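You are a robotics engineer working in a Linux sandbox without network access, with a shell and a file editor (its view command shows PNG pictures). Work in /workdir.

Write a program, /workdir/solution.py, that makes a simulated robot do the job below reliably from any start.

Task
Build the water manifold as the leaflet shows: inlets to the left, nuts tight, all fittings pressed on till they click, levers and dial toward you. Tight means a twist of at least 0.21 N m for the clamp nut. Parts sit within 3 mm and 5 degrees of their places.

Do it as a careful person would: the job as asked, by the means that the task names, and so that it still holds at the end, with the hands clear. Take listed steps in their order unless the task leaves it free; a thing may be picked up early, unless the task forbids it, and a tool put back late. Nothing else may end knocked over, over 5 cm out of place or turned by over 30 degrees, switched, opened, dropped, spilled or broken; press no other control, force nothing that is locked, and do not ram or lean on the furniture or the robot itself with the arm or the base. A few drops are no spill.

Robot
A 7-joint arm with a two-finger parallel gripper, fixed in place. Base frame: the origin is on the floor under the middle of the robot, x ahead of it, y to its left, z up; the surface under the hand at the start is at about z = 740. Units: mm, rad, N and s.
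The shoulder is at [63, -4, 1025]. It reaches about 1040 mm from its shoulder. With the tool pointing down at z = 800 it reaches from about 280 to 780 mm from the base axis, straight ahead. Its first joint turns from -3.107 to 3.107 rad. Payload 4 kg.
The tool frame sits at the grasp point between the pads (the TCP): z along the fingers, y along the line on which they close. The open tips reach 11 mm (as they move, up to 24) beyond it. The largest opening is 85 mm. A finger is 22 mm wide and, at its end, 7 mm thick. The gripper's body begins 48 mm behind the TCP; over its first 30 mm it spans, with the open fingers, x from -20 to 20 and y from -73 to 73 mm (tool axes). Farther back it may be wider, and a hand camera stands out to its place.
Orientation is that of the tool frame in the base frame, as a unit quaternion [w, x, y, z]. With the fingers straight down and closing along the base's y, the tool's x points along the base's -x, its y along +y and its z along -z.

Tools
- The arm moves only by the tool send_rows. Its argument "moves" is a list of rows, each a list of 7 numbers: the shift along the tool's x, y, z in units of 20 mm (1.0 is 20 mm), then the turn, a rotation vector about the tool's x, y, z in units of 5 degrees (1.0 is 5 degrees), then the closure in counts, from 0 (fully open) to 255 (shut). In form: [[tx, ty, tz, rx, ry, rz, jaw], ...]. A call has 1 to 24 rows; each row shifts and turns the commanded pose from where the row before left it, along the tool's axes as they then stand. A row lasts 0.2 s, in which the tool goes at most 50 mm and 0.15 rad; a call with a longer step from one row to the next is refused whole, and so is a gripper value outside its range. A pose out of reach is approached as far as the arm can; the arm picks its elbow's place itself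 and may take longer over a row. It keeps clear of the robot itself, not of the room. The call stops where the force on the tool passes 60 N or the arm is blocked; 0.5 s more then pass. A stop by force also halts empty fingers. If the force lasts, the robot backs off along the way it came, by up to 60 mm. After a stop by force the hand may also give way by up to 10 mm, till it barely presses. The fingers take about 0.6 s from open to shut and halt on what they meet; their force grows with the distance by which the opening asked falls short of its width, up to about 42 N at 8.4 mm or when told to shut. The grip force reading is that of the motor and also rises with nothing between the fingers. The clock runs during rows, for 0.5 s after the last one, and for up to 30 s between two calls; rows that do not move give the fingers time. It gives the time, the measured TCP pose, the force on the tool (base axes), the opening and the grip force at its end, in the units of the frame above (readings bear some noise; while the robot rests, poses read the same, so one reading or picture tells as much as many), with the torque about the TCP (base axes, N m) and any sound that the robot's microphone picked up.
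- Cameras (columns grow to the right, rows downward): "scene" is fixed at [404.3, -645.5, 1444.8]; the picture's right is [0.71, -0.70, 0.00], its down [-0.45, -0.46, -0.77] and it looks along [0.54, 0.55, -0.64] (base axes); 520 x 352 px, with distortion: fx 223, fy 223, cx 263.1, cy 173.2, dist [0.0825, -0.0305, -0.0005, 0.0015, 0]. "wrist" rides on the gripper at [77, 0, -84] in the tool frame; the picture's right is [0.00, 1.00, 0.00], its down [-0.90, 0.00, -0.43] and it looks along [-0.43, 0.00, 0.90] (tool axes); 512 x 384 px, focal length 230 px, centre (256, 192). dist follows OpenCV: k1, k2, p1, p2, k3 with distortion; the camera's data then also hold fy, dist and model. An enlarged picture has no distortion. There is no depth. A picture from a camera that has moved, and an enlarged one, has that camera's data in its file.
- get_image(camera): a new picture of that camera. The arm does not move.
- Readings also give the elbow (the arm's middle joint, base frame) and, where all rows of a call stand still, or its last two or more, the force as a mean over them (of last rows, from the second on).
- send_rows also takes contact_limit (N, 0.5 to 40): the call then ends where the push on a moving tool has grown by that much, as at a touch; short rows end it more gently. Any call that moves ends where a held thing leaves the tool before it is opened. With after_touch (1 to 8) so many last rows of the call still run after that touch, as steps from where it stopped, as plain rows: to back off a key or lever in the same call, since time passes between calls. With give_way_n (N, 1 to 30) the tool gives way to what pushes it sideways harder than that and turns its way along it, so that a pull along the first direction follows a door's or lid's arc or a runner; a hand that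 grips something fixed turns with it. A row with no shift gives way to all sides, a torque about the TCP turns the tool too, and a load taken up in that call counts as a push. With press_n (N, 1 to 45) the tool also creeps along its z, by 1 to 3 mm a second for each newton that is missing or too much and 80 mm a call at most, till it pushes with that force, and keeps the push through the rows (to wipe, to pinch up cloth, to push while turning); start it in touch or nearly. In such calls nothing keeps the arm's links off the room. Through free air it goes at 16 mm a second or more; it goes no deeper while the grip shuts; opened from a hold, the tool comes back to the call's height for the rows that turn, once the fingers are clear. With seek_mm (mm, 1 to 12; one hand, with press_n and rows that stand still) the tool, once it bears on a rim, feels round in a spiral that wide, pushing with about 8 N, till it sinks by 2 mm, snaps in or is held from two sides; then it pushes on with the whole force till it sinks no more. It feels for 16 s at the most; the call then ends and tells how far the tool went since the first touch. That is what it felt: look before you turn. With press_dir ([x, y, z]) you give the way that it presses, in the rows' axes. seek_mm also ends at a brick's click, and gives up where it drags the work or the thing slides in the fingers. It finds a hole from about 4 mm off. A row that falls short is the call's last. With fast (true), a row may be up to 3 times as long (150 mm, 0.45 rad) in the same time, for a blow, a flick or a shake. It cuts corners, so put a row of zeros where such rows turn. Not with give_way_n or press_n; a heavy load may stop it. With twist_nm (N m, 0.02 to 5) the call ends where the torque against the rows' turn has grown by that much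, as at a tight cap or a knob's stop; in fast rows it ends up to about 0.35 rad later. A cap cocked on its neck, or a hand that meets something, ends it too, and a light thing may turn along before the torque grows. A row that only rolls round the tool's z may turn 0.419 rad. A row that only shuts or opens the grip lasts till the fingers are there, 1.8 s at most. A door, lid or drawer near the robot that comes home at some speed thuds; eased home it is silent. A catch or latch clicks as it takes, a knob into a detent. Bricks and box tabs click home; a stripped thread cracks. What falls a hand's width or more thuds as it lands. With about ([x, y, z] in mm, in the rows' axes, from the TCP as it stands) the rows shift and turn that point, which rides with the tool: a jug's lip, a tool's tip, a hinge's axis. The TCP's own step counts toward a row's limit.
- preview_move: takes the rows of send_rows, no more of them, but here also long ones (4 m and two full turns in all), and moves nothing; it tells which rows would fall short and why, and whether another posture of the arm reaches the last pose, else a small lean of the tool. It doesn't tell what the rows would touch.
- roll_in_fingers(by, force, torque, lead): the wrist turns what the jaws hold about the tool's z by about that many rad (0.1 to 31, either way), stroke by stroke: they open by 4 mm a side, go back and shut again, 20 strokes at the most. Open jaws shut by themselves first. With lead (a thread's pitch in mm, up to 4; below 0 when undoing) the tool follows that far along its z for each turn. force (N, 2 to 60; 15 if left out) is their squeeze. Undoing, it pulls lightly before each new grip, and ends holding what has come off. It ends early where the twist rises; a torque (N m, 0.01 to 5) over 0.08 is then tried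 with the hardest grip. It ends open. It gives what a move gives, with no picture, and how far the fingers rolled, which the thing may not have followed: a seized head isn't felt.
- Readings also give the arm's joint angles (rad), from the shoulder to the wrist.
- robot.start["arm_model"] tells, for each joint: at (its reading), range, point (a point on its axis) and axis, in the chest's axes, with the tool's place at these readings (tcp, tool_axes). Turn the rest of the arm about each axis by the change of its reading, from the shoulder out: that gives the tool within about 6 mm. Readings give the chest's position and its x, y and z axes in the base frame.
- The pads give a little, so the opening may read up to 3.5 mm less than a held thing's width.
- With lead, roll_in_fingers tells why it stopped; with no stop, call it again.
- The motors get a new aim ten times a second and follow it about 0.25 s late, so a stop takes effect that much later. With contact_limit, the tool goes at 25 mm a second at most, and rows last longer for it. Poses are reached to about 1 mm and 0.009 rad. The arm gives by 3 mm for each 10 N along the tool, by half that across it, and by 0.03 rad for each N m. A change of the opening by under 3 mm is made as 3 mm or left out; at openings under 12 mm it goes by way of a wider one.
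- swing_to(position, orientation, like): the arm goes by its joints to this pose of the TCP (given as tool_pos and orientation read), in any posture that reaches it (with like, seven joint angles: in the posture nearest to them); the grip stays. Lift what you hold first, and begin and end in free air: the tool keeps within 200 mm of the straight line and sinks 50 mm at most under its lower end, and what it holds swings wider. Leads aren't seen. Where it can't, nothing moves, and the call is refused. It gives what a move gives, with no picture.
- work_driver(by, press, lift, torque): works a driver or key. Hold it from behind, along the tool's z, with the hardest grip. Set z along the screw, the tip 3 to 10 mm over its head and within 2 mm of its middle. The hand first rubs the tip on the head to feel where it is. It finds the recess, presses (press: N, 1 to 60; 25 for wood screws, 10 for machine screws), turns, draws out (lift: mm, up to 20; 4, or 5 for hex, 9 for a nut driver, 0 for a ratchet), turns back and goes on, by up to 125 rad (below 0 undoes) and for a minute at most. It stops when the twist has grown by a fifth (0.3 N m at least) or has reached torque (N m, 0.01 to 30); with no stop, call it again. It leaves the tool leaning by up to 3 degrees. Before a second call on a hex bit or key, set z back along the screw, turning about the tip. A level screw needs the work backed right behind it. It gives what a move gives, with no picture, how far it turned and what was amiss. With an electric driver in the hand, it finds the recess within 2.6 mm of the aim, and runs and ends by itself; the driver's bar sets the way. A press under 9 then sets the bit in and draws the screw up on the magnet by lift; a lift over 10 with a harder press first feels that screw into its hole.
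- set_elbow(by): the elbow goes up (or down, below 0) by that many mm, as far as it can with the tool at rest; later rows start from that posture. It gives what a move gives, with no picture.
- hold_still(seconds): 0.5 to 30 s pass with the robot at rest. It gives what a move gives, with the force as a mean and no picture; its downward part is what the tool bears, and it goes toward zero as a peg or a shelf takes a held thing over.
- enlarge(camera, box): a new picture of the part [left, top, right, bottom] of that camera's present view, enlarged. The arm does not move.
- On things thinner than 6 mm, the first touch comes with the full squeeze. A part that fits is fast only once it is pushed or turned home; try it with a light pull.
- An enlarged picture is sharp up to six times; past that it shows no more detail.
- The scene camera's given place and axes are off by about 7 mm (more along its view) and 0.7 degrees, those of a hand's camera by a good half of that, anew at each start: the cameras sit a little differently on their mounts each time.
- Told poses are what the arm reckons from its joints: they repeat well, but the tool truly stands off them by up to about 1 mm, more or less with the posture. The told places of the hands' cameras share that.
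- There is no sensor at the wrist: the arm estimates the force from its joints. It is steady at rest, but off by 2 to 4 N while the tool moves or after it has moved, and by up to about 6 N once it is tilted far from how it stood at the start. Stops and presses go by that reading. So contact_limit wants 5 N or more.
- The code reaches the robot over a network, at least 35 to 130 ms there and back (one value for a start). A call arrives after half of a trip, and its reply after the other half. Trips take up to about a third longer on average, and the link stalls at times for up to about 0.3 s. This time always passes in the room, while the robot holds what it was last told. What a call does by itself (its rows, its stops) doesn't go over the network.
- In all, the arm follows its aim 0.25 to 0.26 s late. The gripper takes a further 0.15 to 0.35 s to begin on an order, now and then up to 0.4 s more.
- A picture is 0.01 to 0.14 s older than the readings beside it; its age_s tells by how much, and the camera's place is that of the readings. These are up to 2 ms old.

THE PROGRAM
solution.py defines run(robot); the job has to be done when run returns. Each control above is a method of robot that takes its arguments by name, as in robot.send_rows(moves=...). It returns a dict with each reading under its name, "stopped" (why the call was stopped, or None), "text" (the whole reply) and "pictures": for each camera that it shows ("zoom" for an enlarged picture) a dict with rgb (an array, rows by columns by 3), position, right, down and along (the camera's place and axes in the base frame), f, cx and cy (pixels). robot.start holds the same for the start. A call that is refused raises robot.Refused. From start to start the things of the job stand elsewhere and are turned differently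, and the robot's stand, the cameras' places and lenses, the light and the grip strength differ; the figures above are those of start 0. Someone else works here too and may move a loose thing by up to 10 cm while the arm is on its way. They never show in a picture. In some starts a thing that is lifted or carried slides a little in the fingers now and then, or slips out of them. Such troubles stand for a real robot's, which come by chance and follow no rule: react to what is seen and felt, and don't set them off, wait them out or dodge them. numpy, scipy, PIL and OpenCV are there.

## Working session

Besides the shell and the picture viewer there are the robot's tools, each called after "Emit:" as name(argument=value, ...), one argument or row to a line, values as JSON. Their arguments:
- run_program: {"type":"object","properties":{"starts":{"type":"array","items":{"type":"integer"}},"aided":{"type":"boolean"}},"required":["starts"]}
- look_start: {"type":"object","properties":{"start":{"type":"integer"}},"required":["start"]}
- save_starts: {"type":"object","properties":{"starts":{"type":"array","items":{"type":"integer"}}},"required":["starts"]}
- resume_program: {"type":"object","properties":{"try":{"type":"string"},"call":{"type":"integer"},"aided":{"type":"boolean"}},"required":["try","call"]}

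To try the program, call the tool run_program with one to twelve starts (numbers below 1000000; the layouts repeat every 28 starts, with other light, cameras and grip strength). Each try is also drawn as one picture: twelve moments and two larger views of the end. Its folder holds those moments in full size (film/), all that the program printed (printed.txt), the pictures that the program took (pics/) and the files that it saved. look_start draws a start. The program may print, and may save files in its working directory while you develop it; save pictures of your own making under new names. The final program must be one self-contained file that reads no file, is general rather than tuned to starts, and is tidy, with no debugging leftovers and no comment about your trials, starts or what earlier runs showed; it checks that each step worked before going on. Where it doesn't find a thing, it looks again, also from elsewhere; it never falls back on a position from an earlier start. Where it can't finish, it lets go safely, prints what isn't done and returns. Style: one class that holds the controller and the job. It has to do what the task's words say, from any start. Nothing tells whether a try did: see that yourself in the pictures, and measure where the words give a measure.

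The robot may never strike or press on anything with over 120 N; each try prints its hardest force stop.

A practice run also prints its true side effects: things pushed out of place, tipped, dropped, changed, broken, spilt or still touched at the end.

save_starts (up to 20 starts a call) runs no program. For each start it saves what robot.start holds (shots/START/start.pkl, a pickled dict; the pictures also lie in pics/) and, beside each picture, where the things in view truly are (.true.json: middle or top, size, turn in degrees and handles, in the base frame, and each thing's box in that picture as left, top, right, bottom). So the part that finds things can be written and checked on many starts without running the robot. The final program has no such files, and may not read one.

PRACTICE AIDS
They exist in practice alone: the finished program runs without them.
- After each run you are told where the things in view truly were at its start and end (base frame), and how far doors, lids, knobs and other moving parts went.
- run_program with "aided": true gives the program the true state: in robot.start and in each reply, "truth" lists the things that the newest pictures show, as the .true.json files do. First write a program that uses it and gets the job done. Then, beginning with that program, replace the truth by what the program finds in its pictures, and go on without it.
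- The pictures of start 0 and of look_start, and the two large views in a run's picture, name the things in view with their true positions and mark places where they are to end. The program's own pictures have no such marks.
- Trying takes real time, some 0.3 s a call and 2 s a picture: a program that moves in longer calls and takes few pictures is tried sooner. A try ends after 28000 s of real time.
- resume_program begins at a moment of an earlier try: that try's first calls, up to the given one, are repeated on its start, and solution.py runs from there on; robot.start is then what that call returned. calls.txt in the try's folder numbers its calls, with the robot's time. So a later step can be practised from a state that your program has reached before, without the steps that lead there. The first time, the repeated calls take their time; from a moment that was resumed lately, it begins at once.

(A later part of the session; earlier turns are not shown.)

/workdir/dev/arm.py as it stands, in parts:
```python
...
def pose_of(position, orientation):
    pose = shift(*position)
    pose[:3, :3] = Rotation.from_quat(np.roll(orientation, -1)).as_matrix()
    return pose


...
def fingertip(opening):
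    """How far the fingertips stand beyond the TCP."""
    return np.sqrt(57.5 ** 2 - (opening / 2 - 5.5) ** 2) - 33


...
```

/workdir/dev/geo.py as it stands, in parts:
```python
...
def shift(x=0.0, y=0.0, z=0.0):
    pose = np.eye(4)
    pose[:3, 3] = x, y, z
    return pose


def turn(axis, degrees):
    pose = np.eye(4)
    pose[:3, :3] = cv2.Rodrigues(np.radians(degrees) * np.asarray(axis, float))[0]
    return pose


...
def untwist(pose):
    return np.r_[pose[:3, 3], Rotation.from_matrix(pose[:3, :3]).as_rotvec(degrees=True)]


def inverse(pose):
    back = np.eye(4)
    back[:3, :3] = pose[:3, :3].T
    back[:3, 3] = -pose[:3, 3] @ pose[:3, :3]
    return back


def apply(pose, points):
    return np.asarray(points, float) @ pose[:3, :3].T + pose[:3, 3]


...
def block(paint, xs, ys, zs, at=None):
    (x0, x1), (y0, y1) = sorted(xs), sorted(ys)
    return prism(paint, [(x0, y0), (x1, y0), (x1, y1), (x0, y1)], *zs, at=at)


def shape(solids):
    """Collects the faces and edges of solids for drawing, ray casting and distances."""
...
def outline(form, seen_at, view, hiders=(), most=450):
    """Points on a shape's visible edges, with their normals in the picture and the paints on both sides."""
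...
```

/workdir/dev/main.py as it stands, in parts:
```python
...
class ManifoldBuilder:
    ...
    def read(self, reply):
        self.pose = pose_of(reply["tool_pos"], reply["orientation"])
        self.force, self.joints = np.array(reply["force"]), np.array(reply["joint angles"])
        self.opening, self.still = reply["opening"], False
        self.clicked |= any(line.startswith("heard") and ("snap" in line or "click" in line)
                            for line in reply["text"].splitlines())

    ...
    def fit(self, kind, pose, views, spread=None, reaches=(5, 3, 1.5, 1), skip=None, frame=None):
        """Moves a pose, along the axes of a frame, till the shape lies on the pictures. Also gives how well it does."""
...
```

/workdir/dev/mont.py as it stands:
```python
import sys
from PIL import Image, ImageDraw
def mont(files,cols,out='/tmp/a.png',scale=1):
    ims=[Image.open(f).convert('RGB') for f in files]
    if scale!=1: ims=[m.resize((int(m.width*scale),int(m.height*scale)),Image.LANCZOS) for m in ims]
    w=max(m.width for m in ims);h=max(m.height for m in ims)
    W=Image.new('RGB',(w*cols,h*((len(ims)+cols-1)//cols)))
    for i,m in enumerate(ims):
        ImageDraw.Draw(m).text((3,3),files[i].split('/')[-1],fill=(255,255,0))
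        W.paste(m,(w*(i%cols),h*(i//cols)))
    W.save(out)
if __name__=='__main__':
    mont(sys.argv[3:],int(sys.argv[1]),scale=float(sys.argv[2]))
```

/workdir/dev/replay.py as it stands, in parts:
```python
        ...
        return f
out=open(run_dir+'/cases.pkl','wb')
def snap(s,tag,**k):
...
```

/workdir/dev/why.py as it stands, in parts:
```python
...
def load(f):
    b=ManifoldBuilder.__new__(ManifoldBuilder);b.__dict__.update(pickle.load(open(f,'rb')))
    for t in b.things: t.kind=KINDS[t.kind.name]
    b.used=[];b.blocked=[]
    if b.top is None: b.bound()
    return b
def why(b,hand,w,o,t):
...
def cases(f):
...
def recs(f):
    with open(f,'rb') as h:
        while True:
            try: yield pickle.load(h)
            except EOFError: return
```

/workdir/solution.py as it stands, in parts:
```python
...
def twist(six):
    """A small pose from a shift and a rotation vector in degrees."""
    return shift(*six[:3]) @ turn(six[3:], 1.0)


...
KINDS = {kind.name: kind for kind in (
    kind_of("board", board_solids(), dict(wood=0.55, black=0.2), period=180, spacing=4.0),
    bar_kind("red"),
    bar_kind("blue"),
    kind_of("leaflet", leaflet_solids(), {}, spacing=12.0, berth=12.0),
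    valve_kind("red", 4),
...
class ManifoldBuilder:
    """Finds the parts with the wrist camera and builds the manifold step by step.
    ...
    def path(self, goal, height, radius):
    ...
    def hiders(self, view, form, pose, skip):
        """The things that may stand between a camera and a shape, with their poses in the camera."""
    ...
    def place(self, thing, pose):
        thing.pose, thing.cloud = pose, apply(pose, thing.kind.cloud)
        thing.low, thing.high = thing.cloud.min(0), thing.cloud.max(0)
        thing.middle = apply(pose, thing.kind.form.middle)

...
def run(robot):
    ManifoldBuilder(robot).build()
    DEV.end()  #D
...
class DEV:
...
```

```bash
cd /workdir && sed -n 268,312p dev/main.py; echo; grep -v 'TROUB' runs/026_start1/log.txt | tail -30 | cut -c1-200; echo; grep -n 'force' runs/026_start2/log.txt | head
```

```text
        thing.low, thing.high = thing.cloud.min(0), thing.cloud.max(0)
        thing.middle = apply(pose, thing.kind.form.middle)

    def lose(self, thing, where):
        self.things = [other for other in self.things if other is not thing]
        self.lost.append(np.array(where))

    def named(self, name):
        return [thing for thing in self.things if thing.kind.name == name]

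    def missing(self):
        return [kind for kind in KINDS.values() if len(self.named(kind.name)) < kind.count]

    def candidates(self, chart, kind, views, upset):
        """Fitted poses that a missing thing may have, with their ratings."""
        out = np.linalg.norm(chart.points[..., :2] - self.axis, axis=2)
        allowed, most = (out > 200) & (out < 980), kind.count - len(self.named(kind.name)) + 5
        if kind.keys:
            guesses = search(chart, kind, kind.usual, self.table, allowed, most)
        else:
            guesses = search_leaflet(chart, self.table, allowed)
        for rest in kind.rests[len(kind.usual):] if upset else ():
            guesses += [(score - 0.08, pose) for score, pose in search(chart, kind, [rest], self.table, allowed, 3)]
        for score, guess in guesses:
            pose, found = self.locate(kind, guess, views)
            yield score + found, pose

    def find(self, views, middle=(420, 0), half=(580, 900), upset=True, kinds=None):
        """Looks for the missing things in pictures of the table."""
        chart = chart_of(views, (*middle[:2], self.table + 10), half)
        for thing in self.things:
            cover(chart, thing.kind.form.solids, thing.pose)
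        for kind in [kind for kind in self.missing() if kinds is None or kind.name in kinds]:
            rated = sorted(self.candidates(chart, kind, views, upset), key=lambda item: -item[0])
            LOG("find", kind.name, [(r, int(np.degrees(np.arccos(np.clip(p[2, 2], -1, 1))))) for r, p in rated[:kind.count + 2]])  #D
            for rating, pose in rated:
                thing = Record(kind=kind, loose=bool(kind.pinches), seen=views[0])
                self.place(thing, pose)
                taken = any(distance(other.kind.form, apply(inverse(other.pose), [thing.middle]))[0] < 4
                            for other in self.things)
                if len(self.named(kind.name)) < kind.count and rating > (0.9 if kind.name == "board" else 1.05) and not taken:
                    self.things.append(thing)
                    cover(chart, kind.form.solids, pose)
        DEV.chart(self, chart)  #D


#145 221s p35 enter strap (0 0) 25.44 25.20 [-0.3 -0.1] [-0.1 -0.1 5.2]
#151 227s p37 inspect strap [0.4 0.6 0.1 0.0 0.2 -0.2] 1.00
#151 227s p37 == step 3 strap cpu 15.67
#151 227s p37 plan cap [673.3 381.3 752.4] (to [520.0 280.0 739.5] up) yaw 0 lean 14 w 40 q [0.0 -0.0 1.0 -0.3]
#155 232s p39 plan cap [673.2 381.7 752.4] (to [520.0 280.0 739.5] up) yaw 0 lean 14 w 40 q [0.1 0.1 1.0 -0.7]
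#162 243s p39 pick cap 24.80 [-0.3 -0.3 0.2 0.1 -0.1 0.2]
#167 248s p41 grasp cap [5.0 0.8 -3.5 0.2 -6.8 0.1] 0.99
#171 252s p43 grasp cap [-0.6 0.7 -0.7 0.0 -0.0 0.0] 0.90
#175 255s p45 grasp cap [0.1 -0.1 -0.1 -0.0 -0.0 -0.0] 0.86
#179 259s p47 grasp cap [-0.1 0.0 -0.1 -0.0 -0.0 -0.0] 0.85
#183 262s p49 grasp cap [0.0 -0.0 0.1 0.0 0.0 0.0] 0.86
#187 265s p51 grasp cap [-0.2 -0.1 -0.1 -0.0 0.0 -0.0] 0.88
#191 268s p53 grasp cap [0.0 0.1 0.2 0.0 0.0 0.0] 0.87
#195 272s p55 grasp cap [0.0 0.0 -0.4 0.0 0.0 0.0] 0.84
#199 275s p57 grasp cap [0.3 0.0 0.1 0.0 -0.0 0.0] 0.85
#203 279s p59 grasp cap [0.0 -0.1 0.2 -0.0 0.0 -0.0] 0.85
#207 282s p61 grasp cap [-0.3 -0.0 -0.1 0.0 0.1 0.0] 0.88
#211 285s p63 grasp cap [0.1 0.0 -0.1 0.0 -0.0 0.0] 0.87
#215 289s p65 grasp cap [-0.2 0.0 0.1 0.0 0.0 -0.0] 0.84
#219 292s p67 grasp cap [0.1 -0.1 -0.1 -0.0 -0.0 0.0] 0.85
#223 295s p69 grasp cap [0.1 0.4 0.4 0.0 -0.0 0.0] 0.84
#227 299s p71 grasp cap [-0.1 -0.3 -0.3 -0.0 -0.0 -0.0] 0.88
#231 302s p73 grasp cap [-0.0 0.1 -0.1 0.0 -0.0 0.0] 0.88
#235 306s p75 grasp cap [0.0 -0.2 -0.0 -0.0 -0.0 -0.0] 0.86
#239 309s p77 grasp cap [0.3 -0.1 0.1 0.0 0.0 -0.0] 0.84
#243 313s p79 grasp cap [-0.1 0.1 0.1 0.0 0.0 0.0] 0.87
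#247 316s p81 grasp cap [0.1 0.3 0.6 0.0 -0.1 0.0] 0.87
#251 320s p83 grasp cap [-0.1 -0.4 -0.5 -0.0 0.0 -0.0] 0.86
#255 323s p85 grasp cap [0.1 0.0 0.0 0.0 0.0 0.0] 0.84
#256 325s p85 end

166:#565 1143s p109   > send_rows stopped in row 6: the force on the tool passed its limit at 60 N (the readings are from after the stop); the commanded pose is now the measured one (heard: snap) [-0.5 -0.1 0.8]
```

```bash
cd /workdir && tail -42 runs/026_start6/log.txt | cut -c1-170
```

```text
#77 132s p23 wiggle 3.50 11.50 [1.3 -1.8 -10.1 0.4 -0.2 -0.6]
#78 137s p23 enter red bar (0 0) 11.70 21.70 [2.0 0.9] [-0.7 -0.4 7.8]
#82 140s p24 grasp red bar [-0.2 0.0 -0.1 0.0 0.2 -0.0] 0.45
#82 140s p24 aim red bar [387.7 459.7 763.3] [-0.0 0.2 -0.0] 0.83
#88 149s p24 wiggle 1.50 11.76 [0.6 -1.1 -9.9 -0.2 0.0 -0.2]
#89 154s p24 wiggle 2.50 11.96 [0.2 -0.9 -9.7 -0.2 0.0 -0.0]
#90 160s p24 enter red bar (-1 0) 19.46 21.70 [-0.3 0.8] [-1.3 3.5 4.8]
#95 165s p25 inspect red bar [-1.3 -0.6 -0.9 -0.0 0.1 -0.0] 0.64
#95 165s p25 == step 1 blue bar cpu 15.42
#95 165s p25 plan blue bar [434.0 509.4 762.0] mount yaw -44 lean 0 w 32 q [0.5 -0.3 1.2 -1.5]
#98 168s p26 plan blue bar [433.5 509.5 762.0] mount yaw -44 lean 0 w 32 q [0.4 -0.4 1.3 -1.5]
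#105 177s p26 pick blue bar 25.80 [0.3 -0.1 -0.7 0.2 0.2 0.1]
#110 184s p27 grasp blue bar [2.5 0.0 -0.6 0.0 4.0 0.0] 0.35
#110 184s p27 aim blue bar [331.0 402.6 763.3] [-0.2 -0.2 0.0] 0.82
#116 192s p27 wiggle 1.50 9.19 [-0.8 0.2 -12.5 0.3 -0.2 -0.0]
#117 197s p27 wiggle 2.50 9.49 [-2.0 -1.6 -12.1 0.7 -0.2 0.2]
#118 202s p27 wiggle 3.50 9.69 [-1.4 -1.2 -11.9 0.7 -0.4 0.0]
#119 208s p27 enter blue bar (0 0) 10.09 21.70 [1.3 0.1] [-0.6 -1.1 9.6]
#122 210s p28 grasp blue bar [1.7 0.0 -0.6 0.0 2.5 0.0] 0.38
#122 210s p28 aim blue bar [330.9 402.5 763.3] [-0.4 -0.3 0.0] 0.78
#128 218s p28 wiggle 1.50 9.18 [-1.0 0.3 -12.5 -0.2 0.7 -0.1]
#129 223s p28 wiggle 2.50 9.38 [-2.1 -1.4 -12.2 0.1 0.3 0.0]
#130 229s p28 wiggle 3.50 9.48 [-2.3 -1.1 -12.0 0.5 -0.0 -0.1]
#131 234s p28 enter blue bar (0 0) 9.78 21.70 [0.9 0.6] [-0.3 -1.1 9.1]
#135 237s p29 grasp blue bar [-2.9 -0.0 15.2 0.0 0.9 0.0] 0.40
#135 237s p29 aim blue bar [330.8 402.5 763.3] [-0.5 -0.3 0.0] 0.81
#141 246s p29 enter blue bar (-1 0) 23.19 21.70 [-0.8 -0.0] [-0.9 0.9 2.4]
#145 251s p30 inspect blue bar [1.3 0.3 0.4 0.0 0.1 0.2] 0.35
#145 251s p30 plan blue bar [320.6 412.6 784.4] mount yaw -44 lean 0 w 40 q [0.4 -0.4 1.0 -1.4]
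#148 253s p31 LOST blue bar [320.6 412.6 784.4] 0.34 True
#148 253s p31 find blue bar ()
#153 259s p34 find blue bar ()
#158 266s p37 elbow 1.27 [0.3 0.2 0.7 1.6 -0.2 1.0 0.2]
#159 267s p37 elbow 1.30 [0.3 0.2 0.7 1.6 -0.2 1.0 0.2]
#164 271s p40 elbow 0.53 [-0.2 0.3 0.9 1.5 -0.4 1.0 0.4]
#165 272s p40 elbow 0.32 [-0.4 0.2 0.6 1.5 -0.3 1.0 0.3]
#178 284s p49 find blue bar ()
#199 302s p64 elbow 0.55 [-0.5 0.1 0.8 1.7 -0.2 1.0 0.3]
#200 303s p64 elbow 0.61 [-0.5 0.1 0.8 1.7 -0.2 1.0 0.3]
#204 304s p67 find blue bar ()
#204 304s p67 TROUBLE RuntimeError('no blue bar is to be found') ((build 1600) (do_step 1577) (advance 1543) (seek 1093))
#205 311s p67 end
```

```bash
cd /workdir && sed -n 155,172p runs/026_start2/log.txt | cut -c1-150; sed -n 8,26p runs/026_start6/log.txt | cut -c1-150; ls runs/026_start6/fits | awk -F_ '$1>=98 && $1<=148' | tr '\n' ' '; python3 dev/mont.py 2 1 $(ls runs/026_start6/fits/0110*bluebar* | head -1) $(ls runs/026_start6/fits/0135*bluebar* | head -1) $(ls runs/026_start6/fits/0145*bluebar* | head -1) $(ls runs/026_start6/fits/0148*bluebar* | head -1)
```

```text
#525 1090s p105 grasp red valve [0.7 0.1 0.3 1.2 -0.1 -1.0] 0.98
#528 1094s p105 down [0.3 0.1 0.1] [-0.2 0.1 1.8] [1.5 -1.5 2.5]
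#531 1098s p105 plan red valve [520.0 480.0 769.4] mount yaw 0 lean 0 w 28 q [-0.3 -0.9 1.1 2.3]
#534 1108s p105 elbow 1.37 [1.0 1.0 0.6 0.7 -0.5 1.5 -0.6]
#535 1109s p105 elbow 0.41 [0.9 1.0 0.5 0.7 -0.4 1.5 -0.6]
#538 1110s p107 plan red valve [521.0 480.9 769.4] mount yaw -3 lean 0 w 28 q [0.5 -0.4 1.5 -0.6]
#543 1117s p107 pick red valve 13.70 [-0.1 -0.0 0.5 -0.1 0.2 0.5]
#549 1124s p109 grasp red valve [-0.1 -0.5 -0.1 0.2 0.0 1.0] 0.93
#549 1124s p109 aim red valve [550.6 36.2 793.2] [0.9 -1.0 -0.0] 0.61
#555 1133s p109 enter red valve (0 0) 4.10 16.00 [1.2 -0.4] [-0.3 -0.5 2.7]
#564 1142s p109 press 26 3 3.90 [-1.1 -0.5 29.0] False
#565 1143s p109   > send_rows stopped in row 6: the force on the tool passed its limit at 60 N (the readings are from after the stop); the commanded p
#565 1143s p109 press 26 4 -0.30 [-0.4 -0.6 1.9] True
#570 1147s p111 inspect red valve [-0.3 -0.3 0.6 -0.0 0.1 0.6] 0.87
#570 1147s p111 == step 10 cap cpu 27.09
#570 1147s p111 plan cap [390.9 136.7 753.3] mount yaw 0 lean 0 w 40 q [0.5 -0.3 1.2 0.2]
#574 1152s p113 plan cap [390.6 137.0 753.3] mount yaw 0 lean 0 w 40 q [0.4 -0.2 0.7 -0.1]
#579 1160s p113 pick cap 0.00 [0.6 0.6 -0.2 -0.0 -0.5 -0.1]
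#33 49s p18 elbow 0.91 [1.3 0.6 0.5 1.4 -0.3 1.2 -1.3]
#41 60s p20 calibrate -0.54 [-3.0 -1.2 12.6 0.4 0.3 0.7 3.3 3.6 -0.6] 0.70 8
#41 60s p20 find red valve ((1.50 90) (1.46 90) (1.45 90) (1.32 89) (0.83 89) (0.81 90))
#41 60s p20 find blue valve ((1.53 90) (1.47 90) (1.46 90) (1.39 90) (1.30 89) (0.81 90) (0.78 90))
#41 60s p20 find gauge ((1.37 94) (0.74 94) (0.71 94))
#41 60s p20 find nut ((1.79 0) (1.79 0) (0.99 0) (0.96 0))
#41 60s p20 find cap ((1.50 0) (1.37 0) (1.05 0) (0.93 0))
#41 60s p20 find strap ((1.51 0) (1.35 0) (1.00 0) (0.98 0))
#41 60s p20 == step 0 red bar cpu 12.44
#41 60s p20 plan red bar [473.1 549.4 762.0] mount yaw -44 lean 0 w 40 q [0.5 -0.3 1.0 -1.3]
#44 70s p21 plan red bar [474.1 549.1 762.0] mount yaw -44 lean 0 w 40 q [0.5 -0.4 1.5 -1.5]
#50 78s p21 pick red bar 25.80 [-0.0 -0.3 -1.1 0.5 0.0 -0.0]
#55 85s p22 grasp red bar [-3.4 0.0 1.7 0.0 -3.7 -0.0] 0.45
#55 85s p22 aim red bar [387.7 459.3 763.3] [-0.1 -0.1 -0.0] 0.81
#63 95s p22 wiggle 1.50 11.24 [1.2 -0.1 -10.4 -0.0 0.4 0.0]
#64 100s p22 wiggle 2.50 11.24 [1.4 -0.5 -10.4 0.1 0.2 -0.2]
#65 105s p22 wiggle 3.50 11.34 [2.1 -0.4 -10.2 0.3 -0.1 -0.4]
#66 111s p22 enter red bar (0 0) 11.54 21.70 [1.6 -1.0] [1.7 -0.9 10.4]
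#69 113s p23 grasp red bar [-0.1 0.0 -0.0 0.0 0.2 -0.0] 0.45
0098_113_bluebar_65.jpg 0098_114_bluevalve_66.jpg 0110_115_bluebar_23.jpg 0110_116_bluebar_34.jpg 0110_117_bluebar_33.jpg 0110_118_bluebar_30.jpg 0110_119_bluebar_35.jpg 0110_120_bluebar_26.jpg 0110_121_bluebar_29.jpg 0110_122_bluebar_37.jpg 0110_123_bluebar_24.jpg 0110_124_bluebar_26.jpg 0110_125_board_81.jpg 0122_126_bluebar_33.jpg 0122_127_bluebar_36.jpg 0122_128_bluebar_31.jpg 0122_129_bluebar_36.jpg 0122_130_bluebar_37.jpg 0122_131_bluebar_25.jpg 0122_132_bluebar_34.jpg 0122_133_bluebar_28.jpg 0122_134_bluebar_20.jpg 0122_135_bluebar_30.jpg 0122_136_board_78.jpg 0135_137_bluebar_34.jpg 0135_138_bluebar_33.jpg 0135_139_bluebar_31.jpg 0135_140_bluebar_30.jpg 0135_141_bluebar_35.jpg 0135_142_bluebar_28.jpg 0135_143_bluebar_33.jpg 0135_144_bluebar_39.jpg 0135_145_bluebar_26.jpg 0135_146_bluebar_31.jpg 0135_147_board_81.jpg 0145_148_board_73.jpg 0145_149_bluebar_35.jpg 0148_150_bluebar_34.jpg 
```

View /tmp/a.png

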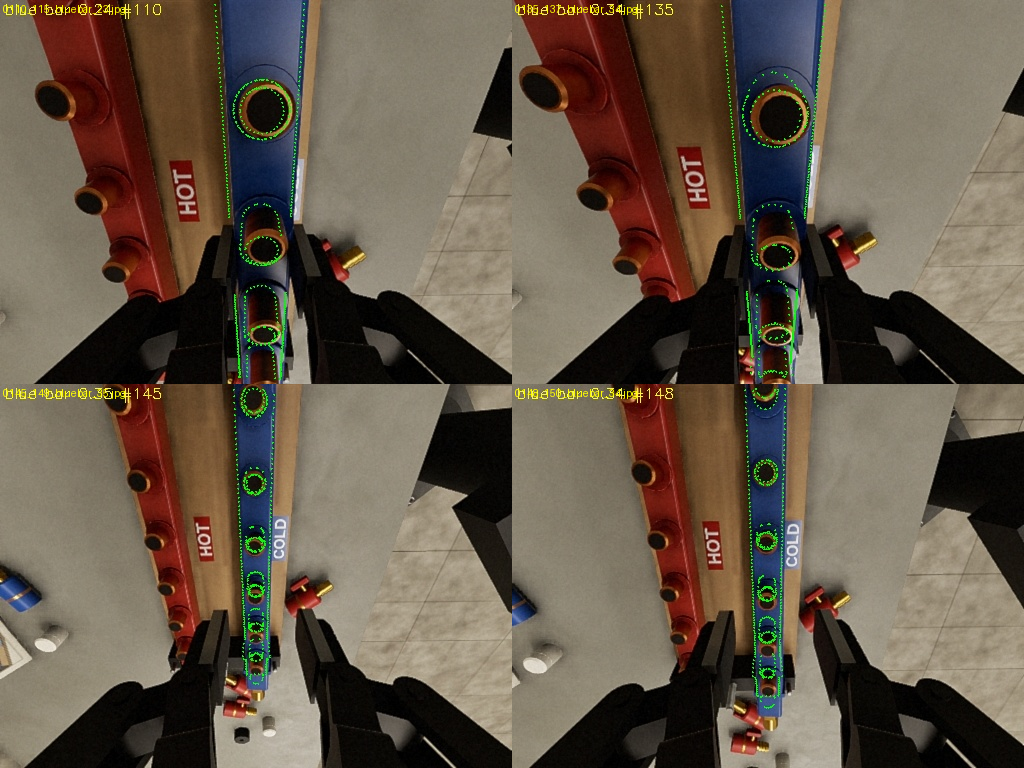

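```bash
cd /workdir && grep -h calibrate runs/02[4-6]_start*/log.txt | cut -d' ' -f4- ; for d in runs/026_start*; do echo $d; grep 'grasp .* bar\|enter .* bar\|inspect .* bar' $d/log.txt | cut -d' ' -f4- | cut -c1-70 | head -8; done; ls runs/026_start6; cat dev/acc.py
```

```text
calibrate -0.44 [0.9 -3.2 -1.1 -0.3 0.2 0.2 -0.0 -1.9 -0.3] 0.76 7
calibrate -0.54 [3.3 -2.2 5.2 -0.5 0.3 0.2 -0.6 -6.3 -0.4] 0.78 7
calibrate -0.44 [0.4 -1.3 8.6 -0.1 -0.2 0.2 -0.6 0.9 0.4] 0.72 8
calibrate 0.36 [-6.0 2.5 2.3 -0.3 -0.1 -0.0 -6.3 4.5 0.1] 0.71 8
calibrate -0.54 [-0.1 -1.5 -2.0 0.0 0.0 -0.1 0.4 -1.1 0.1] 0.68 7
calibrate 0.06 [4.1 0.4 2.3 -0.3 0.4 -0.1 -4.8 -7.2 0.1] 0.70 7
calibrate -0.24 [1.4 2.6 3.0 0.1 0.1 -0.0 -1.3 -3.6 -0.1] 0.69 7
calibrate -0.54 [-2.8 -1.4 12.6 0.4 0.3 0.6 3.7 3.7 -0.6] 0.71 8
calibrate -0.54 [0.5 -0.6 9.0 0.0 -0.3 0.0 -0.7 1.1 0.4] 0.71 8
calibrate 0.36 [-6.1 2.2 2.2 -0.4 -0.1 -0.2 -6.4 4.5 0.2] 0.70 7
calibrate -0.54 [0.4 -1.5 -1.8 0.0 -0.0 -0.2 0.4 -1.1 0.1] 0.68 7
calibrate 0.26 [3.8 0.1 1.8 -0.4 0.4 0.0 -4.6 -7.0 -0.1] 0.71 7
calibrate -0.54 [-3.0 -1.2 12.6 0.4 0.3 0.7 3.3 3.6 -0.6] 0.70 8
calibrate -0.24 [-2.1 -4.5 0.0 -0.2 0.1 0.4 1.5 2.9 -0.3] 0.62 7
calibrate -0.44 [-1.2 -3.3 2.3 0.0 -0.1 -0.6 2.4 0.0 0.7] 0.80 7
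calibrate -0.34 [0.1 -3.4 3.4 -0.1 -0.2 0.1 1.6 0.2 -0.2] 0.69 7
runs/026_start1
grasp red bar [-0.4 0.0 2.2 -0.0 -0.9 -0.0] 0.80
enter red bar (0 0) 11.93 21.70 [0.9 -0.9] [1.1 0.3 7.1]
grasp red bar [1.0 0.0 -1.4 0.0 3.0 0.0] 0.72
enter red bar (0 0) 23.06 21.70 [0.6 -0.0] [-0.9 0.7 10.2]
inspect red bar [-1.0 0.7 -1.5 -0.0 0.1 0.1] 0.61
grasp blue bar [-0.0 -0.0 0.1 -0.0 -0.2 -0.0] 0.81
enter blue bar (0 0) 21.26 21.70 [0.1 -0.3] [-0.4 -0.8 1.7]
inspect blue bar [0.6 -0.2 0.7 -0.1 -0.0 -0.1] 0.60
runs/026_start2
grasp red bar [-0.4 0.0 -0.3 0.0 0.3 0.0] 0.52
enter red bar (0 0) 21.43 21.70 [0.2 0.3] [1.4 0.1 5.6]
inspect red bar [-1.1 1.4 -1.2 -0.0 0.1 -0.0] 0.59
grasp blue bar [-0.2 0.0 -0.1 0.0 0.2 0.0] 0.70
enter blue bar (0 0) 21.45 21.70 [0.2 -0.0] [0.5 0.3 0.8]
inspect blue bar [0.4 0.1 0.6 -0.0 0.0 0.0] 0.52
runs/026_start3
grasp red bar [0.5 -0.0 0.4 -0.0 -0.7 -0.0] 0.73
enter red bar (0 0) 21.89 21.70 [-0.2 0.1] [0.6 -1.8 5.3]
inspect red bar [-0.9 0.4 -1.6 -0.0 0.1 0.3] 0.61
grasp blue bar [-4.5 0.0 2.4 0.0 -3.2 0.0] 0.49
enter blue bar (0 0) 12.44 21.70 [0.1 0.9] [-2.7 2.1 11.3]
grasp blue bar [0.0 0.0 -0.5 0.0 1.0 0.0] 0.54
enter blue bar (0 0) 12.22 21.70 [0.4 0.5] [-3.7 2.1 8.8]
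grasp blue bar [1.0 0.0 -0.9 0.0 2.9 0.0] 0.68
runs/026_start4
grasp red bar [-0.2 0.0 0.3 -0.0 -0.1 -0.0] 0.77
enter red bar (0 0) 22.02 21.70 [0.6 -0.5] [1.0 0.6 1.5]
inspect red bar [-0.6 0.6 -1.5 0.0 0.1 0.1] 0.62
grasp blue bar [0.0 0.0 -0.0 -0.0 0.0 0.0] 0.85
enter blue bar (0 0) 21.46 21.70 [0.2 0.1] [-0.4 0.3 4.7]
inspect blue bar [0.7 0.2 0.7 -0.1 -0.0 -0.1] 0.64
runs/026_start6
grasp red bar [-3.4 0.0 1.7 0.0 -3.7 -0.0] 0.45
enter red bar (0 0) 11.54 21.70 [1.6 -1.0] [1.7 -0.9 10.4]
grasp red bar [-0.1 0.0 -0.0 0.0 0.2 -0.0] 0.45
enter red bar (0 0) 11.70 21.70 [2.0 0.9] [-0.7 -0.4 7.8]
grasp red bar [-0.2 0.0 -0.1 0.0 0.2 -0.0] 0.45
enter red bar (-1 0) 19.46 21.70 [-0.3 0.8] [-1.3 3.5 4.8]
inspect red bar [-1.3 -0.6 -0.9 -0.0 0.1 -0.0] 0.64
grasp blue bar [2.5 0.0 -0.6 0.0 4.0 0.0] 0.35
runs/026_start7
grasp red bar [-0.6 0.0 0.1 0.0 0.3 0.0] 0.77
enter red bar (0 0) 21.34 21.70 [-0.3 0.6] [0.6 -1.4 -0.7]
inspect red bar [0.1 -0.4 -2.0 0.1 0.1 0.0] 0.64
grasp blue bar [0.1 0.0 0.2 0.0 -0.2 0.0] 0.85
enter blue bar (0 0) 21.76 21.70 [-0.3 -0.1] [-2.8 -0.1 5.0]
inspect blue bar [0.9 0.1 0.5 -0.0 0.0 -0.0] 0.58
runs/026_start8
grasp red bar [0.0 -0.0 0.3 -0.0 -1.8 -0.0] 0.76
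enter red bar (0 0) 22.01 21.70 [-0.3 -0.2] [0.4 0.5 0.0]
inspect red bar [0.2 0.1 -1.1 -0.1 0.1 -0.1] 0.65
grasp blue bar [-2.9 -0.0 1.4 -0.0 -3.6 -0.0] 0.51
enter blue bar (0 0) 16.34 21.70 [-0.2 1.4] [-0.9 3.3 3.7]
grasp blue bar [1.6 -0.0 -1.9 -0.0 2.1 -0.0] 0.71
enter blue bar (0 0) 22.08 21.70 [-0.1 0.2] [0.5 1.7 6.3]
inspect blue bar [1.4 -0.4 1.0 -0.0 0.0 0.1] 0.68
runs/026_start9
grasp red bar [-3.1 -0.0 3.4 -0.0 -4.8 -0.0] 0.47
enter red bar (0 0) 25.42 21.70 [0.3 -1.3] [2.0 -5.9 11.3]
inspect red bar [0.3 1.1 -1.8 -0.0 0.1 0.2] 0.68
grasp blue bar [-2.7 0.0 1.6 0.0 -4.1 0.0] 0.49
enter blue bar (0 0) 23.40 21.70 [-0.0 -0.9] [3.9 -5.3 6.6]
inspect blue bar [1.3 1.4 -0.2 0.1 0.0 -0.0] 0.65
calls.txt
chart1.jpg
chart2.jpg
chart3.jpg
chart4.jpg
chart5.jpg
chart6.jpg
film
film.png
fits
log.txt
pics
printed.txt
rec.pkl
solution.py
state0.pkl
state1.pkl
# acc.py RUNS : error of watched poses against the start's truth, in the hand's yaw frame
import sys,re,json,numpy as np
N={'red bar':'red manifold bar','blue bar':'blue manifold bar','strap':'clamp strap','red valve':'red push-fit valve','blue valve':'blue push-fit valve','cap':'white stop cap','gauge':'pressure gauge'}
for r in sys.argv[1:]:
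    s=int(r.split('start')[1].strip('/'))%28;T=json.load(open(f'/workdir/shots/{s}/pics/000_scene.true.json'))['things'];L=open(r+'/log.txt').read().splitlines();E=[];seen=set()
    for a,b in zip(L,L[1:]):
        m=re.search(r'plan (.*?) \[(.*?)\].* yaw (-?\d+) lean (\d+)',a)
        if m and ' pick ' in b and m[1] in N and int(m[4])<20:
            p=np.array(m[2].split(),float);d=[p-t['centre'] for t in T if t['name']==N[m[1]]];d=min(d,key=np.linalg.norm) if d else np.ones(3)*99;y=np.radians(int(m[3]))
            if np.linalg.norm(d[:2])<6: E.append((d[0]*np.cos(y)+d[1]*np.sin(y),-d[0]*np.sin(y)+d[1]*np.cos(y),d[0],d[1]))
    print(r[-11:],len(E),'tool/world',np.mean(E,0).round(1),np.std(E,0).round(1),[l.split('calibrate')[1] for l in L if 'calibrate' in l][0])
```

```bash
cd /workdir && sed -i 's/^out=open(run_dir/DEV.stop_at=int(os.environ.get("STOP",99))\nout=open(run_dir/' dev/replay.py && for s in 1 3 6 8 9 2; do STOP=2 timeout 200 python3 dev/replay.py runs/026_start$s 2>&1 | tail -1 | cut -c1-80; done
cat > /tmp/c1.py <<'E'
exec(open('/workdir/dev/why.py').read())
np.set_printoptions(precision=1,suppress=True)
ims=[]
for s in (1,2,3,6,8,9):
  for tag,n,b,k in cases(f'/workdir/runs/026_start{s}/cases.pkl'):
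    kind=b.held.kind
    if 'bar' not in kind.name: continue
    pose=b.pose@b.grasp
    frame=shift(*(apply(pose,b.hold.centre)-b.pose[:3,3]))@b.pose
    res=[]
    for dx,dz,tilt in product((0,-6,6),(0,-5,5),(0,5,-5,10,-10)):
        st=frame@shift(dx,0,dz)@turn(Y,tilt)@inverse(frame)@pose
        o,f=b.fit(kind,st,k['views'],(5,2,5,3,8,1.5,.01),(6,4,2,1,1),b.held,frame)
        res.append((f,untwist(inverse(frame)@o@inverse(pose)@frame),o))
    res.sort(key=lambda r:-r[0])
    print(s,n,kind.name,b.hold.centre,'%.2f'%res[0][0],res[0][1],'%.2f'%res[5][0],res[5][1])
E
timeout 500 python3 /tmp/c1.py
```

```text
ended AssertionError(('send_rows', 'set_elbow', 102))
ended AssertionError(('send_rows', 'set_elbow', 122))
troubles 1 calls 205 t 311 cpu 20 wall 20
ended AssertionError(('send_rows', 'set_elbow', 108))
ended AssertionError(('send_rows', 'set_elbow', 101))
ended AssertionError(('send_rows', 'set_elbow', 86))
1 51 red bar (0, 0, 13) 0.86 [-0.3  0.9  1.  -2.  -1.2 -0.2] 0.84 [-0.2  0.9  0.9 -1.9 -1.1 -0.1]
1 63 red bar (0, 0, 13) 0.85 [ 0.9  0.8 -1.4 -1.8  3.1 -0.1] 0.84 [ 0.8  0.8 -1.3 -1.9  3.  -0.1]
1 92 blue bar (0, 0, 13) 0.82 [-0.1 -0.2  0.  -0.2 -0.3  0.1] 0.81 [-0.1 -0.2  0.  -0.2 -0.3  0.1]
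2 50 red bar (0, 0, 13) 0.82 [-1.9  1.2  0.3 -0.9 -2.  -0. ] 0.81 [-2.2  1.2  0.1 -0.5 -2.6 -0.1]
2 75 blue bar (0, 0, 13) 0.90 [-0.8  0.4  0.2  0.3 -0.5  0.2] 0.90 [-0.7  0.4  0.2  0.2 -0.3  0.1]
3 53 red bar (0, 0, 13) 0.83 [-0.2  0.8  1.1 -1.9 -1.2 -0.3] 0.82 [-0.2  0.9  0.9 -1.9 -1.2 -0.3]
3 85 blue bar (0, 0, 13) 0.80 [-1.7  0.8  1.9  0.3  0.7  0.1] 0.79 [-1.5  0.7  1.5  0.6  0.7  0.1]
3 95 blue bar (0, 0, 13) 0.80 [ 2.7  0.7 -1.5  0.3  4.4  0. ] 0.79 [ 3.6  0.7 -1.4  0.2  5.5  0.1]
3 107 blue bar (0, 0, 13) 0.79 [ 2.8  0.5 -1.9  0.1  4.6 -0. ] 0.78 [ 2.6  0.5 -1.5 -0.1  4.6 -0. ]
6 55 red bar (0, 0, 13) 0.87 [-1.9  2.8  0.2 -1.9 -1.9 -0.3] 0.85 [-1.8  2.7  0.3 -2.  -1.7 -0.3]
6 69 red bar (0, 0, 13) 0.87 [ 1.6  2.6 -1.3 -1.2  2.6 -0.2] 0.86 [ 1.6  2.6 -1.3 -1.2  2.7 -0.2]
6 82 red bar (0, 0, 13) 0.86 [ 1.8  2.4 -1.6 -1.2  3.  -0.2] 0.86 [ 1.7  2.4 -1.6 -1.2  2.9 -0.2]
6 110 blue bar (0, 0, 13) 0.86 [-0.5  1.9 -0.2 -0.4 -0.5 -0.4] 0.85 [-0.5  1.9 -0.1 -0.4 -0.5 -0.4]
6 122 blue bar (0, 0, 13) 0.86 [-3.1  1.8 -0.4 -0.2 -4.3 -0.2] 0.86 [-3.   1.9 -0.3 -0.2 -4.1 -0.2]
6 135 blue bar (0, 0, 13) 0.88 [-5.1  1.6  0.2  0.6 -4.8 -0.4] 0.87 [-5.2  1.6  0.2  0.5 -4.8 -0.3]
8 55 red bar (0, 0, 13) 0.91 [ 0.3  0.3  0.5 -2.  -1.2 -0.2] 0.90 [ 0.2  0.2  0.6 -2.1 -1.2 -0.2]
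8 82 blue bar (0, 0, 13) 0.87 [-0.5 -0.9  0.2 -0.1 -0.6 -0.1] 0.86 [-0.6 -0.9  0.3 -0.2 -0.6 -0. ]
8 94 blue bar (0, 0, 13) 0.88 [ 2.3 -0.8 -2.   0.1  3.1  0.3] 0.88 [ 2.4 -0.8 -2.   0.1  3.2  0.3]
9 56 red bar (0, 0, 13) 0.91 [ 0.5  0.7  0.5  1.8 -1.2  0.3] 0.91 [ 0.7  0.8  0.5  1.7 -0.9  0.2]
9 86 blue bar (0, 0, 13) 0.87 [ 0.2  0.8  0.4  0.3 -0.5  0.3] 0.85 [ 0.3  0.8  0.2  0.3 -0.5  0.3]
```

```bash
cd /workdir && cat > /tmp/c2.py <<'E'
exec(open('/workdir/dev/why.py').read())
np.set_printoptions(precision=1,suppress=True)
def pads(o):
    tip=fingertip(o)
    return shape([block('black',(-11,11),(s*o/2,s*(o/2+7)),(tip-37,tip)) for s in (1,-1)])
ims=[]
for s in (6,1):
    b=load(f'/workdir/runs/026_start{s}/state0.pkl')
    R=recs(f'/workdir/runs/026_start{s}/rec.pkl');st=next(R);pose=None;got=[]
    for c,a,r in R:
        if 'tool_pos' in r: pose=pose_of(r['tool_pos'],r['orientation']);op=r['opening']
        if c=='get_image': got.append((pose,op,r['pictures']['wrist']))
        if len(got)>10: break
    for pose,op,p in (got[1],got[10]):
        rgb=cv2.imdecode(p['rgb'],1);told=shift(*p['position']);told[:3,:3]=np.array([p['right'],p['down'],p['along']]).T
        v=Record(f=p['f'],size=np.array(rgb.shape[1::-1]),centre=np.array([p['cx'],p['cy']])-.5,clear=np.ones(rgb.shape[:2],'u1'))
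        L=outline(pads(op),inverse(told@b.mount)@pose,v)
        im=np.clip(255*(rgb/255.)**.55,0,255).astype('u1');im=cv2.resize(im,None,fx=2,fy=2,interpolation=cv2.INTER_CUBIC)
        for q in L.pixels: cv2.circle(im,tuple(np.round((q*2+.5)*16).astype(int)),10,(0,255,0),-1,cv2.LINE_8,4)
        ims.append(im[380:700,250:780]);print(op)
cv2.imwrite('/tmp/a.png',np.vstack([np.hstack(ims[:2]),np.hstack(ims[2:])])[...,::-1])
E
timeout 200 python3 /tmp/c2.py
```

```text
85.1
39.9
85.2
40.0
```

View /tmp/a.png

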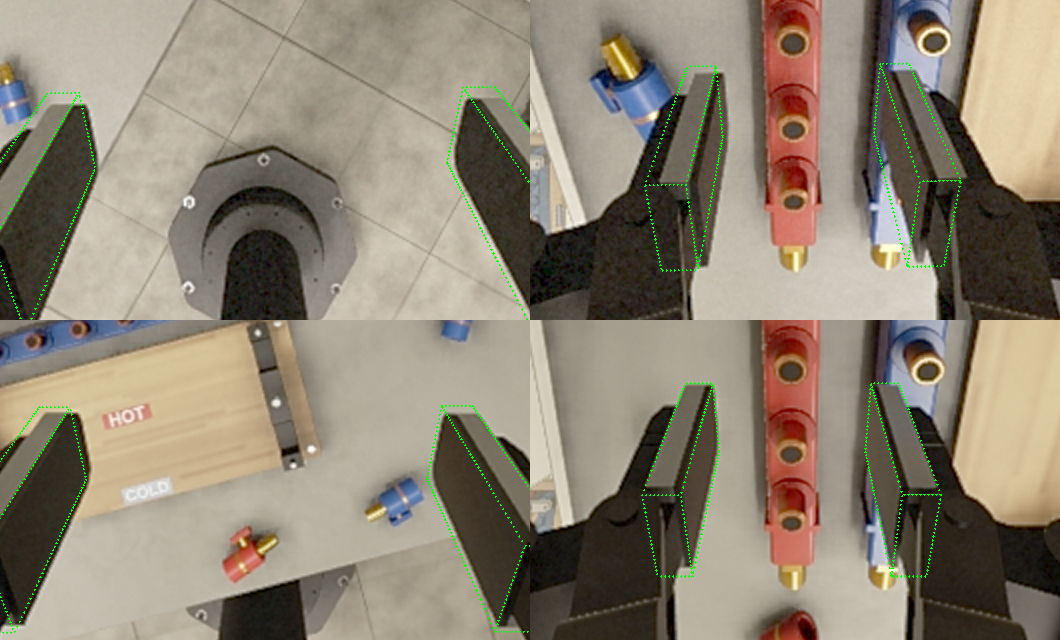

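```bash
cd /workdir && cat > /tmp/c3.py <<'E'
# dump calibration inputs
import pickle,sys,os
run_dir=os.path.abspath(sys.argv[1])
exec(open(run_dir+'/solution.py').read());os.makedirs('/tmp/rp',exist_ok=True);os.chdir('/tmp/rp');DEV.draw=False
h=open(run_dir+'/rec.pkl','rb')
class Fake:
    class Refused(Exception): pass
    start=pickle.load(h)
    def __getattr__(s,name):
        def f(**a):
            c,args,r=pickle.load(h);assert c==name,(c,name,DEV.n)
            for p in r['pictures'].values(): p['rgb']=cv2.imdecode(p['rgb'],1)
            return r
        return f
ph=ManifoldBuilder.photograph
def ph2(s,box=None):
    v=ph(s,box);v.hand=s.pose;v.opening=s.opening;return v
ManifoldBuilder.photograph=ph2
al=align
def align(sights,values,*a):
    if len(values)==9:
        b=sys._getframe(1).f_locals['self']
        pickle.dump(([(v,[(0,0)][:0]) for _,v,_,_ in sights],[(t.kind.name,t.pose) for t in b.things],b.table),open(run_dir+'/calib.pkl','wb'));sys.exit()
    return al(sights,values,*a)
run(Fake())
E
for d in runs/026_start* runs/025_start5 runs/024_start0 runs/024_start19; do timeout 100 python3 /tmp/c3.py $d; done
cat > /tmp/c4.py <<'E'
exec(open('/workdir/dev/why.py').read())
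import glob
np.set_printoptions(precision=1,suppress=True,linewidth=200)
def pads(o):
    tip=fingertip(o)
    return shape([block('black',(-11,11),(s*o/2,s*(o/2+7)),(tip-37,tip)) for s in (1,-1)])
A=[]
for f in sorted(glob.glob('/workdir/runs/*/calib.pkl')):
    V,T,table=pickle.load(open(f,'rb'));V=[v for v,_ in V]
    b=ManifoldBuilder.__new__(ManifoldBuilder);b.held=None;b.things=[]
    for n,p in T: t=Record(kind=KINDS[n]);b.place(t,p);b.things.append(t)
    board=b.things[0]
    def board_at(values): return board.pose @ twist([values[6], values[7], 0, 0, 0, values[8]])
    sights = [(board.kind.form, view, lambda values, told=view.told: inverse(told @ twist(values[:6])) @ board_at(values), b.hiders(view, board.kind.form, board.pose, board)) for view in V]
    v0,f0=align(sights, np.zeros(9), (5, 5, 5, 0.6, 0.6, 0.6, 10, 10, 2), (10, 7, 4, 2.5, 1.5, 1))
    W=[Record(**{**v.__dict__,'clear':np.ones_like(v.clear)}) for v in V[-5:]]
    ps=[(pads(85),w,lambda x,w=w: inverse(w.told@twist(v0[:6]))@w.hand@shift(*x),()) for w in W]
    d,f1=align(ps,np.zeros(3),(5,5,5),(5,3,2,1,.7));A.append(d)
    print(f.split('/')[-2],v0,'%.2f'%f0,d,'%.2f'%f1,W[0].opening)
print(np.mean(A,0),np.std(A,0))
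E
timeout 300 python3 /tmp/c4.py
```

```text
024_start0 [ 0.9 -3.2 -1.1 -0.3  0.2  0.2 -0.  -1.9 -0.3] 0.76 [ 3.4  0.1 -1. ] 0.44 85.1
024_start19 [ 3.3 -2.2  5.2 -0.5  0.3  0.2 -0.6 -6.3 -0.4] 0.78 [ 0.9 -0.9  0.7] 0.47 85.1
025_start5 [ 1.4  2.6  3.   0.1  0.1 -0.  -1.3 -3.6 -0.1] 0.69 [ 1.3 -0.8  0.9] 0.44 85.1
026_start1 [ 0.5 -0.6  9.   0.  -0.3  0.  -0.7  1.1  0.4] 0.71 [1.2 0.2 0.7] 0.51 85.2
026_start2 [-6.1  2.2  2.2 -0.4 -0.1 -0.2 -6.4  4.5  0.2] 0.70 [1.2 0.3 0.6] 0.49 85.2
026_start3 [ 0.4 -1.5 -1.8  0.  -0.  -0.2  0.4 -1.1  0.1] 0.68 [-0.   0.6  0.8] 0.47 85.3
026_start4 [ 3.8  0.1  1.8 -0.4  0.4  0.  -4.6 -7.  -0.1] 0.71 [ 1.3 -0.   1. ] 0.49 85.3
026_start6 [-3.  -1.2 12.6  0.4  0.3  0.7  3.3  3.6 -0.6] 0.70 [ 2.2  0.7 -0.3] 0.51 85.1
026_start7 [-2.1 -4.5  0.  -0.2  0.1  0.4  1.5  2.9 -0.3] 0.62 [ 0.9 -0.3  0.7] 0.45 85.2
026_start8 [-1.2 -3.3  2.3  0.  -0.1 -0.6  2.4  0.   0.7] 0.80 [ 1.6 -0.3  0.4] 0.55 85.1
026_start9 [ 0.1 -3.4  3.4 -0.1 -0.2  0.1  1.6  0.2 -0.2] 0.69 [ 3.3  0.4 -0.3] 0.47 85.2
[ 1.6 -0.   0.4] [1.  0.5 0.6]
```

```bash
cd /workdir && grep -h 'aim .* bar' runs/02[56]_start*/log.txt | sed -E 's/.*\] \[/[/' | sort -u | tr '\n' ';'; cat > /tmp/c1.py <<'E'
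exec(open('/workdir/dev/why.py').read())
np.set_printoptions(precision=1,suppress=True)
ims=[]
for s in (1,2,3,6,8,9):
  for tag,n,b,k in cases(f'/workdir/runs/026_start{s}/cases.pkl'):
    kind=b.held.kind
    if 'bar' not in kind.name: continue
    pose=b.pose@b.grasp
    frame=shift(*(apply(pose,b.hold.centre)-b.pose[:3,3]))@b.pose
    res=[]
    for dx,dz,tilt in ((0,0,0),(0,0,6),(0,0,-6),(0,5,0)):
        st=frame@shift(dx,0,dz)@turn(Y,tilt)@inverse(frame)@pose
        o,f=b.fit(kind,st,k['views'],(3,2,4,.01,8,1,.01),(6,4,2,1,1),b.held,frame)
        g=inverse(b.pose)@o
        res.append('%.2f'%f+str(np.r_[apply(g,(0,0,13)),np.degrees(g[2,1]),np.degrees(g[1,1])]))
    print(s,n,kind.name[:3],*res[:3])
E
timeout 500 python3 /tmp/c1.py
```

```text
[-0.0 0.0 -0.0] 0.96;[-0.0 0.2 -0.0] 0.83;[-0.0 0.2 -0.0] 0.96;[-0.1 -0.0 -0.0] 0.76;[-0.1 -0.1 -0.0] 0.81;[-0.1 0.0 -0.0] 0.86;[-0.1 0.1 -0.0] 0.88;[-0.2 -0.0 0.0] 0.93;[-0.2 -0.2 -0.0] 0.73;[-0.2 -0.2 0.0] 0.82;[-0.2 0.1 -0.0] 0.88;[-0.3 -0.1 0.0] 1.00;[-0.3 -0.5 0.0] 0.87;[-0.3 0.1 -0.0] 0.89;[-0.4 -0.1 -0.0] 0.80;[-0.4 -0.3 0.0] 0.78;[-0.4 -0.6 -0.0] 0.76;[-0.4 0.2 0.0] 0.85;[-0.5 -0.3 0.0] 0.81;[-0.6 -0.0 0.0] 0.93;[-0.6 0.0 0.0] 0.82;[-0.7 -0.0 0.0] 0.95;[-0.8 -0.2 0.0] 0.81;[-0.9 -0.1 0.0] 0.92;[0.0 -0.0 -0.0] 0.71;[0.0 -0.0 -0.0] 0.96;[0.0 -0.2 -0.0] 0.77;[0.0 -0.2 0.0] 0.77;[0.0 0.2 -0.0] 0.84;[0.0 0.3 -0.0] 0.97;[0.1 -0.0 -0.0] 0.98;[0.1 -0.2 -0.0] 0.95;[0.1 -0.3 -0.0] 0.93;[0.1 0.0 -0.0] 0.92;[0.1 0.2 -0.0] 0.96;[0.1 0.3 -0.0] 0.87;[0.1 0.3 -0.0] 0.90;[0.2 -0.0 0.0] 0.81;[0.2 -0.1 -0.0] 0.97;[0.2 -0.2 -0.0] 0.92;[0.2 -0.3 -0.0] 0.84;[0.2 0.0 -0.0] 0.93;[0.2 0.1 -0.0] 0.97;[0.2 0.1 -0.0] 0.99;[0.2 0.2 -0.0] 0.93;[0.2 0.2 0.0] 1.00;[0.3 -0.0 -0.0] 0.93;[0.3 -0.1 -0.0] 0.80;[0.3 -0.3 0.0] 0.74;[0.3 0.0 -0.0] 0.92;[0.3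 0.1 -0.0] 0.86;[0.3 0.1 -0.0] 0.91;[0.3 0.1 -0.0] 0.98;[0.3 0.1 -0.0] 0.99;[0.4 -0.1 -0.0] 0.87;[0.4 -0.1 -0.0] 0.88;[0.4 -0.2 -0.0] 0.93;[0.4 0.1 -0.0] 1.00;[0.5 -0.0 -0.0] 0.89;[0.5 -0.2 -0.0] 0.85;[0.5 -0.2 -0.0] 0.89;[0.5 0.1 -0.0] 1.00;[0.5 0.1 0.0] 1.00;[0.5 0.2 -0.0] 0.85;[0.7 0.1 -0.0] 1.00;1 51 red 0.80[ 0.   0.3 27.4  0.1  0.1] 0.79[-0.3  0.3 27.7  0.   0.1] 0.79[-0.7  0.3 27.6 -0.7  0.2]
1 63 red 0.78[ 0.5  0.4 26.2  2.6  0.2] 0.78[ 0.6  0.4 26.1  2.7  0.2] 0.78[ 0.5  0.4 26.2  2.5  0.2]
1 92 blu 0.82[ 0.1 -0.3 20.3 -0.4 -0.2] 0.81[ 0.2 -0.3 20.3 -0.3 -0.2] 0.82[ 0.1 -0.3 20.3 -0.4 -0.2]
2 50 red 0.78[-1.1  0.9 27.3 -0.5 -0. ] 0.79[-1.   0.9 27.3 -0.4 -0. ] 0.80[-1.3  0.9 26.4 -1.5  0. ]
2 75 blu 0.89[-0.7  0.6 20.1 -0.3 -0.1] 0.89[-0.6  0.5 20.1 -0.2 -0.1] 0.89[-0.7  0.5 20.  -0.3 -0.1]
3 53 red 0.76[-0.3  0.5 20.9 -1.4  0.3] 0.77[-0.3  0.6 20.7 -1.5  0.4] 0.79[-0.4  0.6 20.7 -1.7  0.5]
3 85 blu 0.80[-1.4  0.9 27.  -0.9  0.1] 0.79[-1.3  0.9 27.1 -1.1  0.1] 0.80[-1.5  0.9 26.9 -0.7  0.1]
3 95 blu 0.79[-2.   0.8 26.6 -1.3  0. ] 0.78[-1.9  0.9 26.7 -1.5  0. ] 0.78[-2.1  0.8 26.5 -1.1  0. ]
3 107 blu 0.78[-2.6  0.5 26.3 -2.  -0.1] 0.77[-2.2  0.5 26.3 -2.4 -0. ] 0.76[-3.   0.5 26.4 -1.6 -0.1]
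6 55 red 0.81[-2.9  2.3 21.9 -3.2  0.4] 0.82[-2.9  2.3 21.9 -3.1  0.4] 0.81[-3.   2.3 21.6 -3.4  0.4]
6 69 red 0.85[-2.4  2.3 21.9 -1.8  0.2] 0.85[-2.4  2.3 22.  -1.7  0.2] 0.84[-2.4  2.3 21.9 -1.8  0.2]
6 82 red 0.82[-2.5  2.1 21.6 -1.5  0.3] 0.83[-2.4  2.1 21.6 -1.4  0.3] 0.83[-2.5  2.1 21.6 -1.5  0.3]
6 110 blu 0.85[-0.9  1.7 20.6 -0.6  0.4] 0.85[-0.9  1.7 20.6 -0.6  0.4] 0.84[-0.9  1.8 20.6 -0.7  0.4]
6 122 blu 0.85[-0.9  1.8 19.8 -0.2  0.2] 0.85[-0.9  1.8 19.8 -0.2  0.2] 0.84[-0.9  1.8 19.8 -0.3  0.2]
6 135 blu 0.87[-1.2  1.8 19.6  1.7  0.3] 0.87[-1.2  1.8 19.6  1.7  0.4] 0.87[-1.2  1.8 19.7  1.6  0.3]
8 55 red 0.84[ 0.4 -0.2 21.  -1.3  0.2] 0.84[ 0.5 -0.3 20.9 -1.2  0.1] 0.86[ 0.3 -0.2 20.9 -1.5  0.2]
8 82 blu 0.87[-0.5 -0.9 21.1 -0.3  0. ] 0.87[-0.5 -1.  21.2 -0.3  0. ] 0.87[-0.5 -0.9 21.1 -0.4  0. ]
8 94 blu 0.87[-0.5 -0.8 20.3 -0.2 -0.3] 0.87[-0.4 -0.8 20.3 -0.1 -0.3] 0.86[-0.4 -0.8 20.3 -0.2 -0.3]
9 56 red 0.86[ 0.7  1.6 20.9  1.1 -0.2] 0.88[ 0.8  1.8 21.   0.9 -0.3] 0.88[ 0.7  1.7 20.9  1.1 -0.2]
9 86 blu 0.84[ 0.1  0.9 20.2  0.2  0.2] 0.85[ 0.2  1.  20.2  0.1  0.2] 0.85[ 0.2  1.  20.1  0.3  0.2]
```

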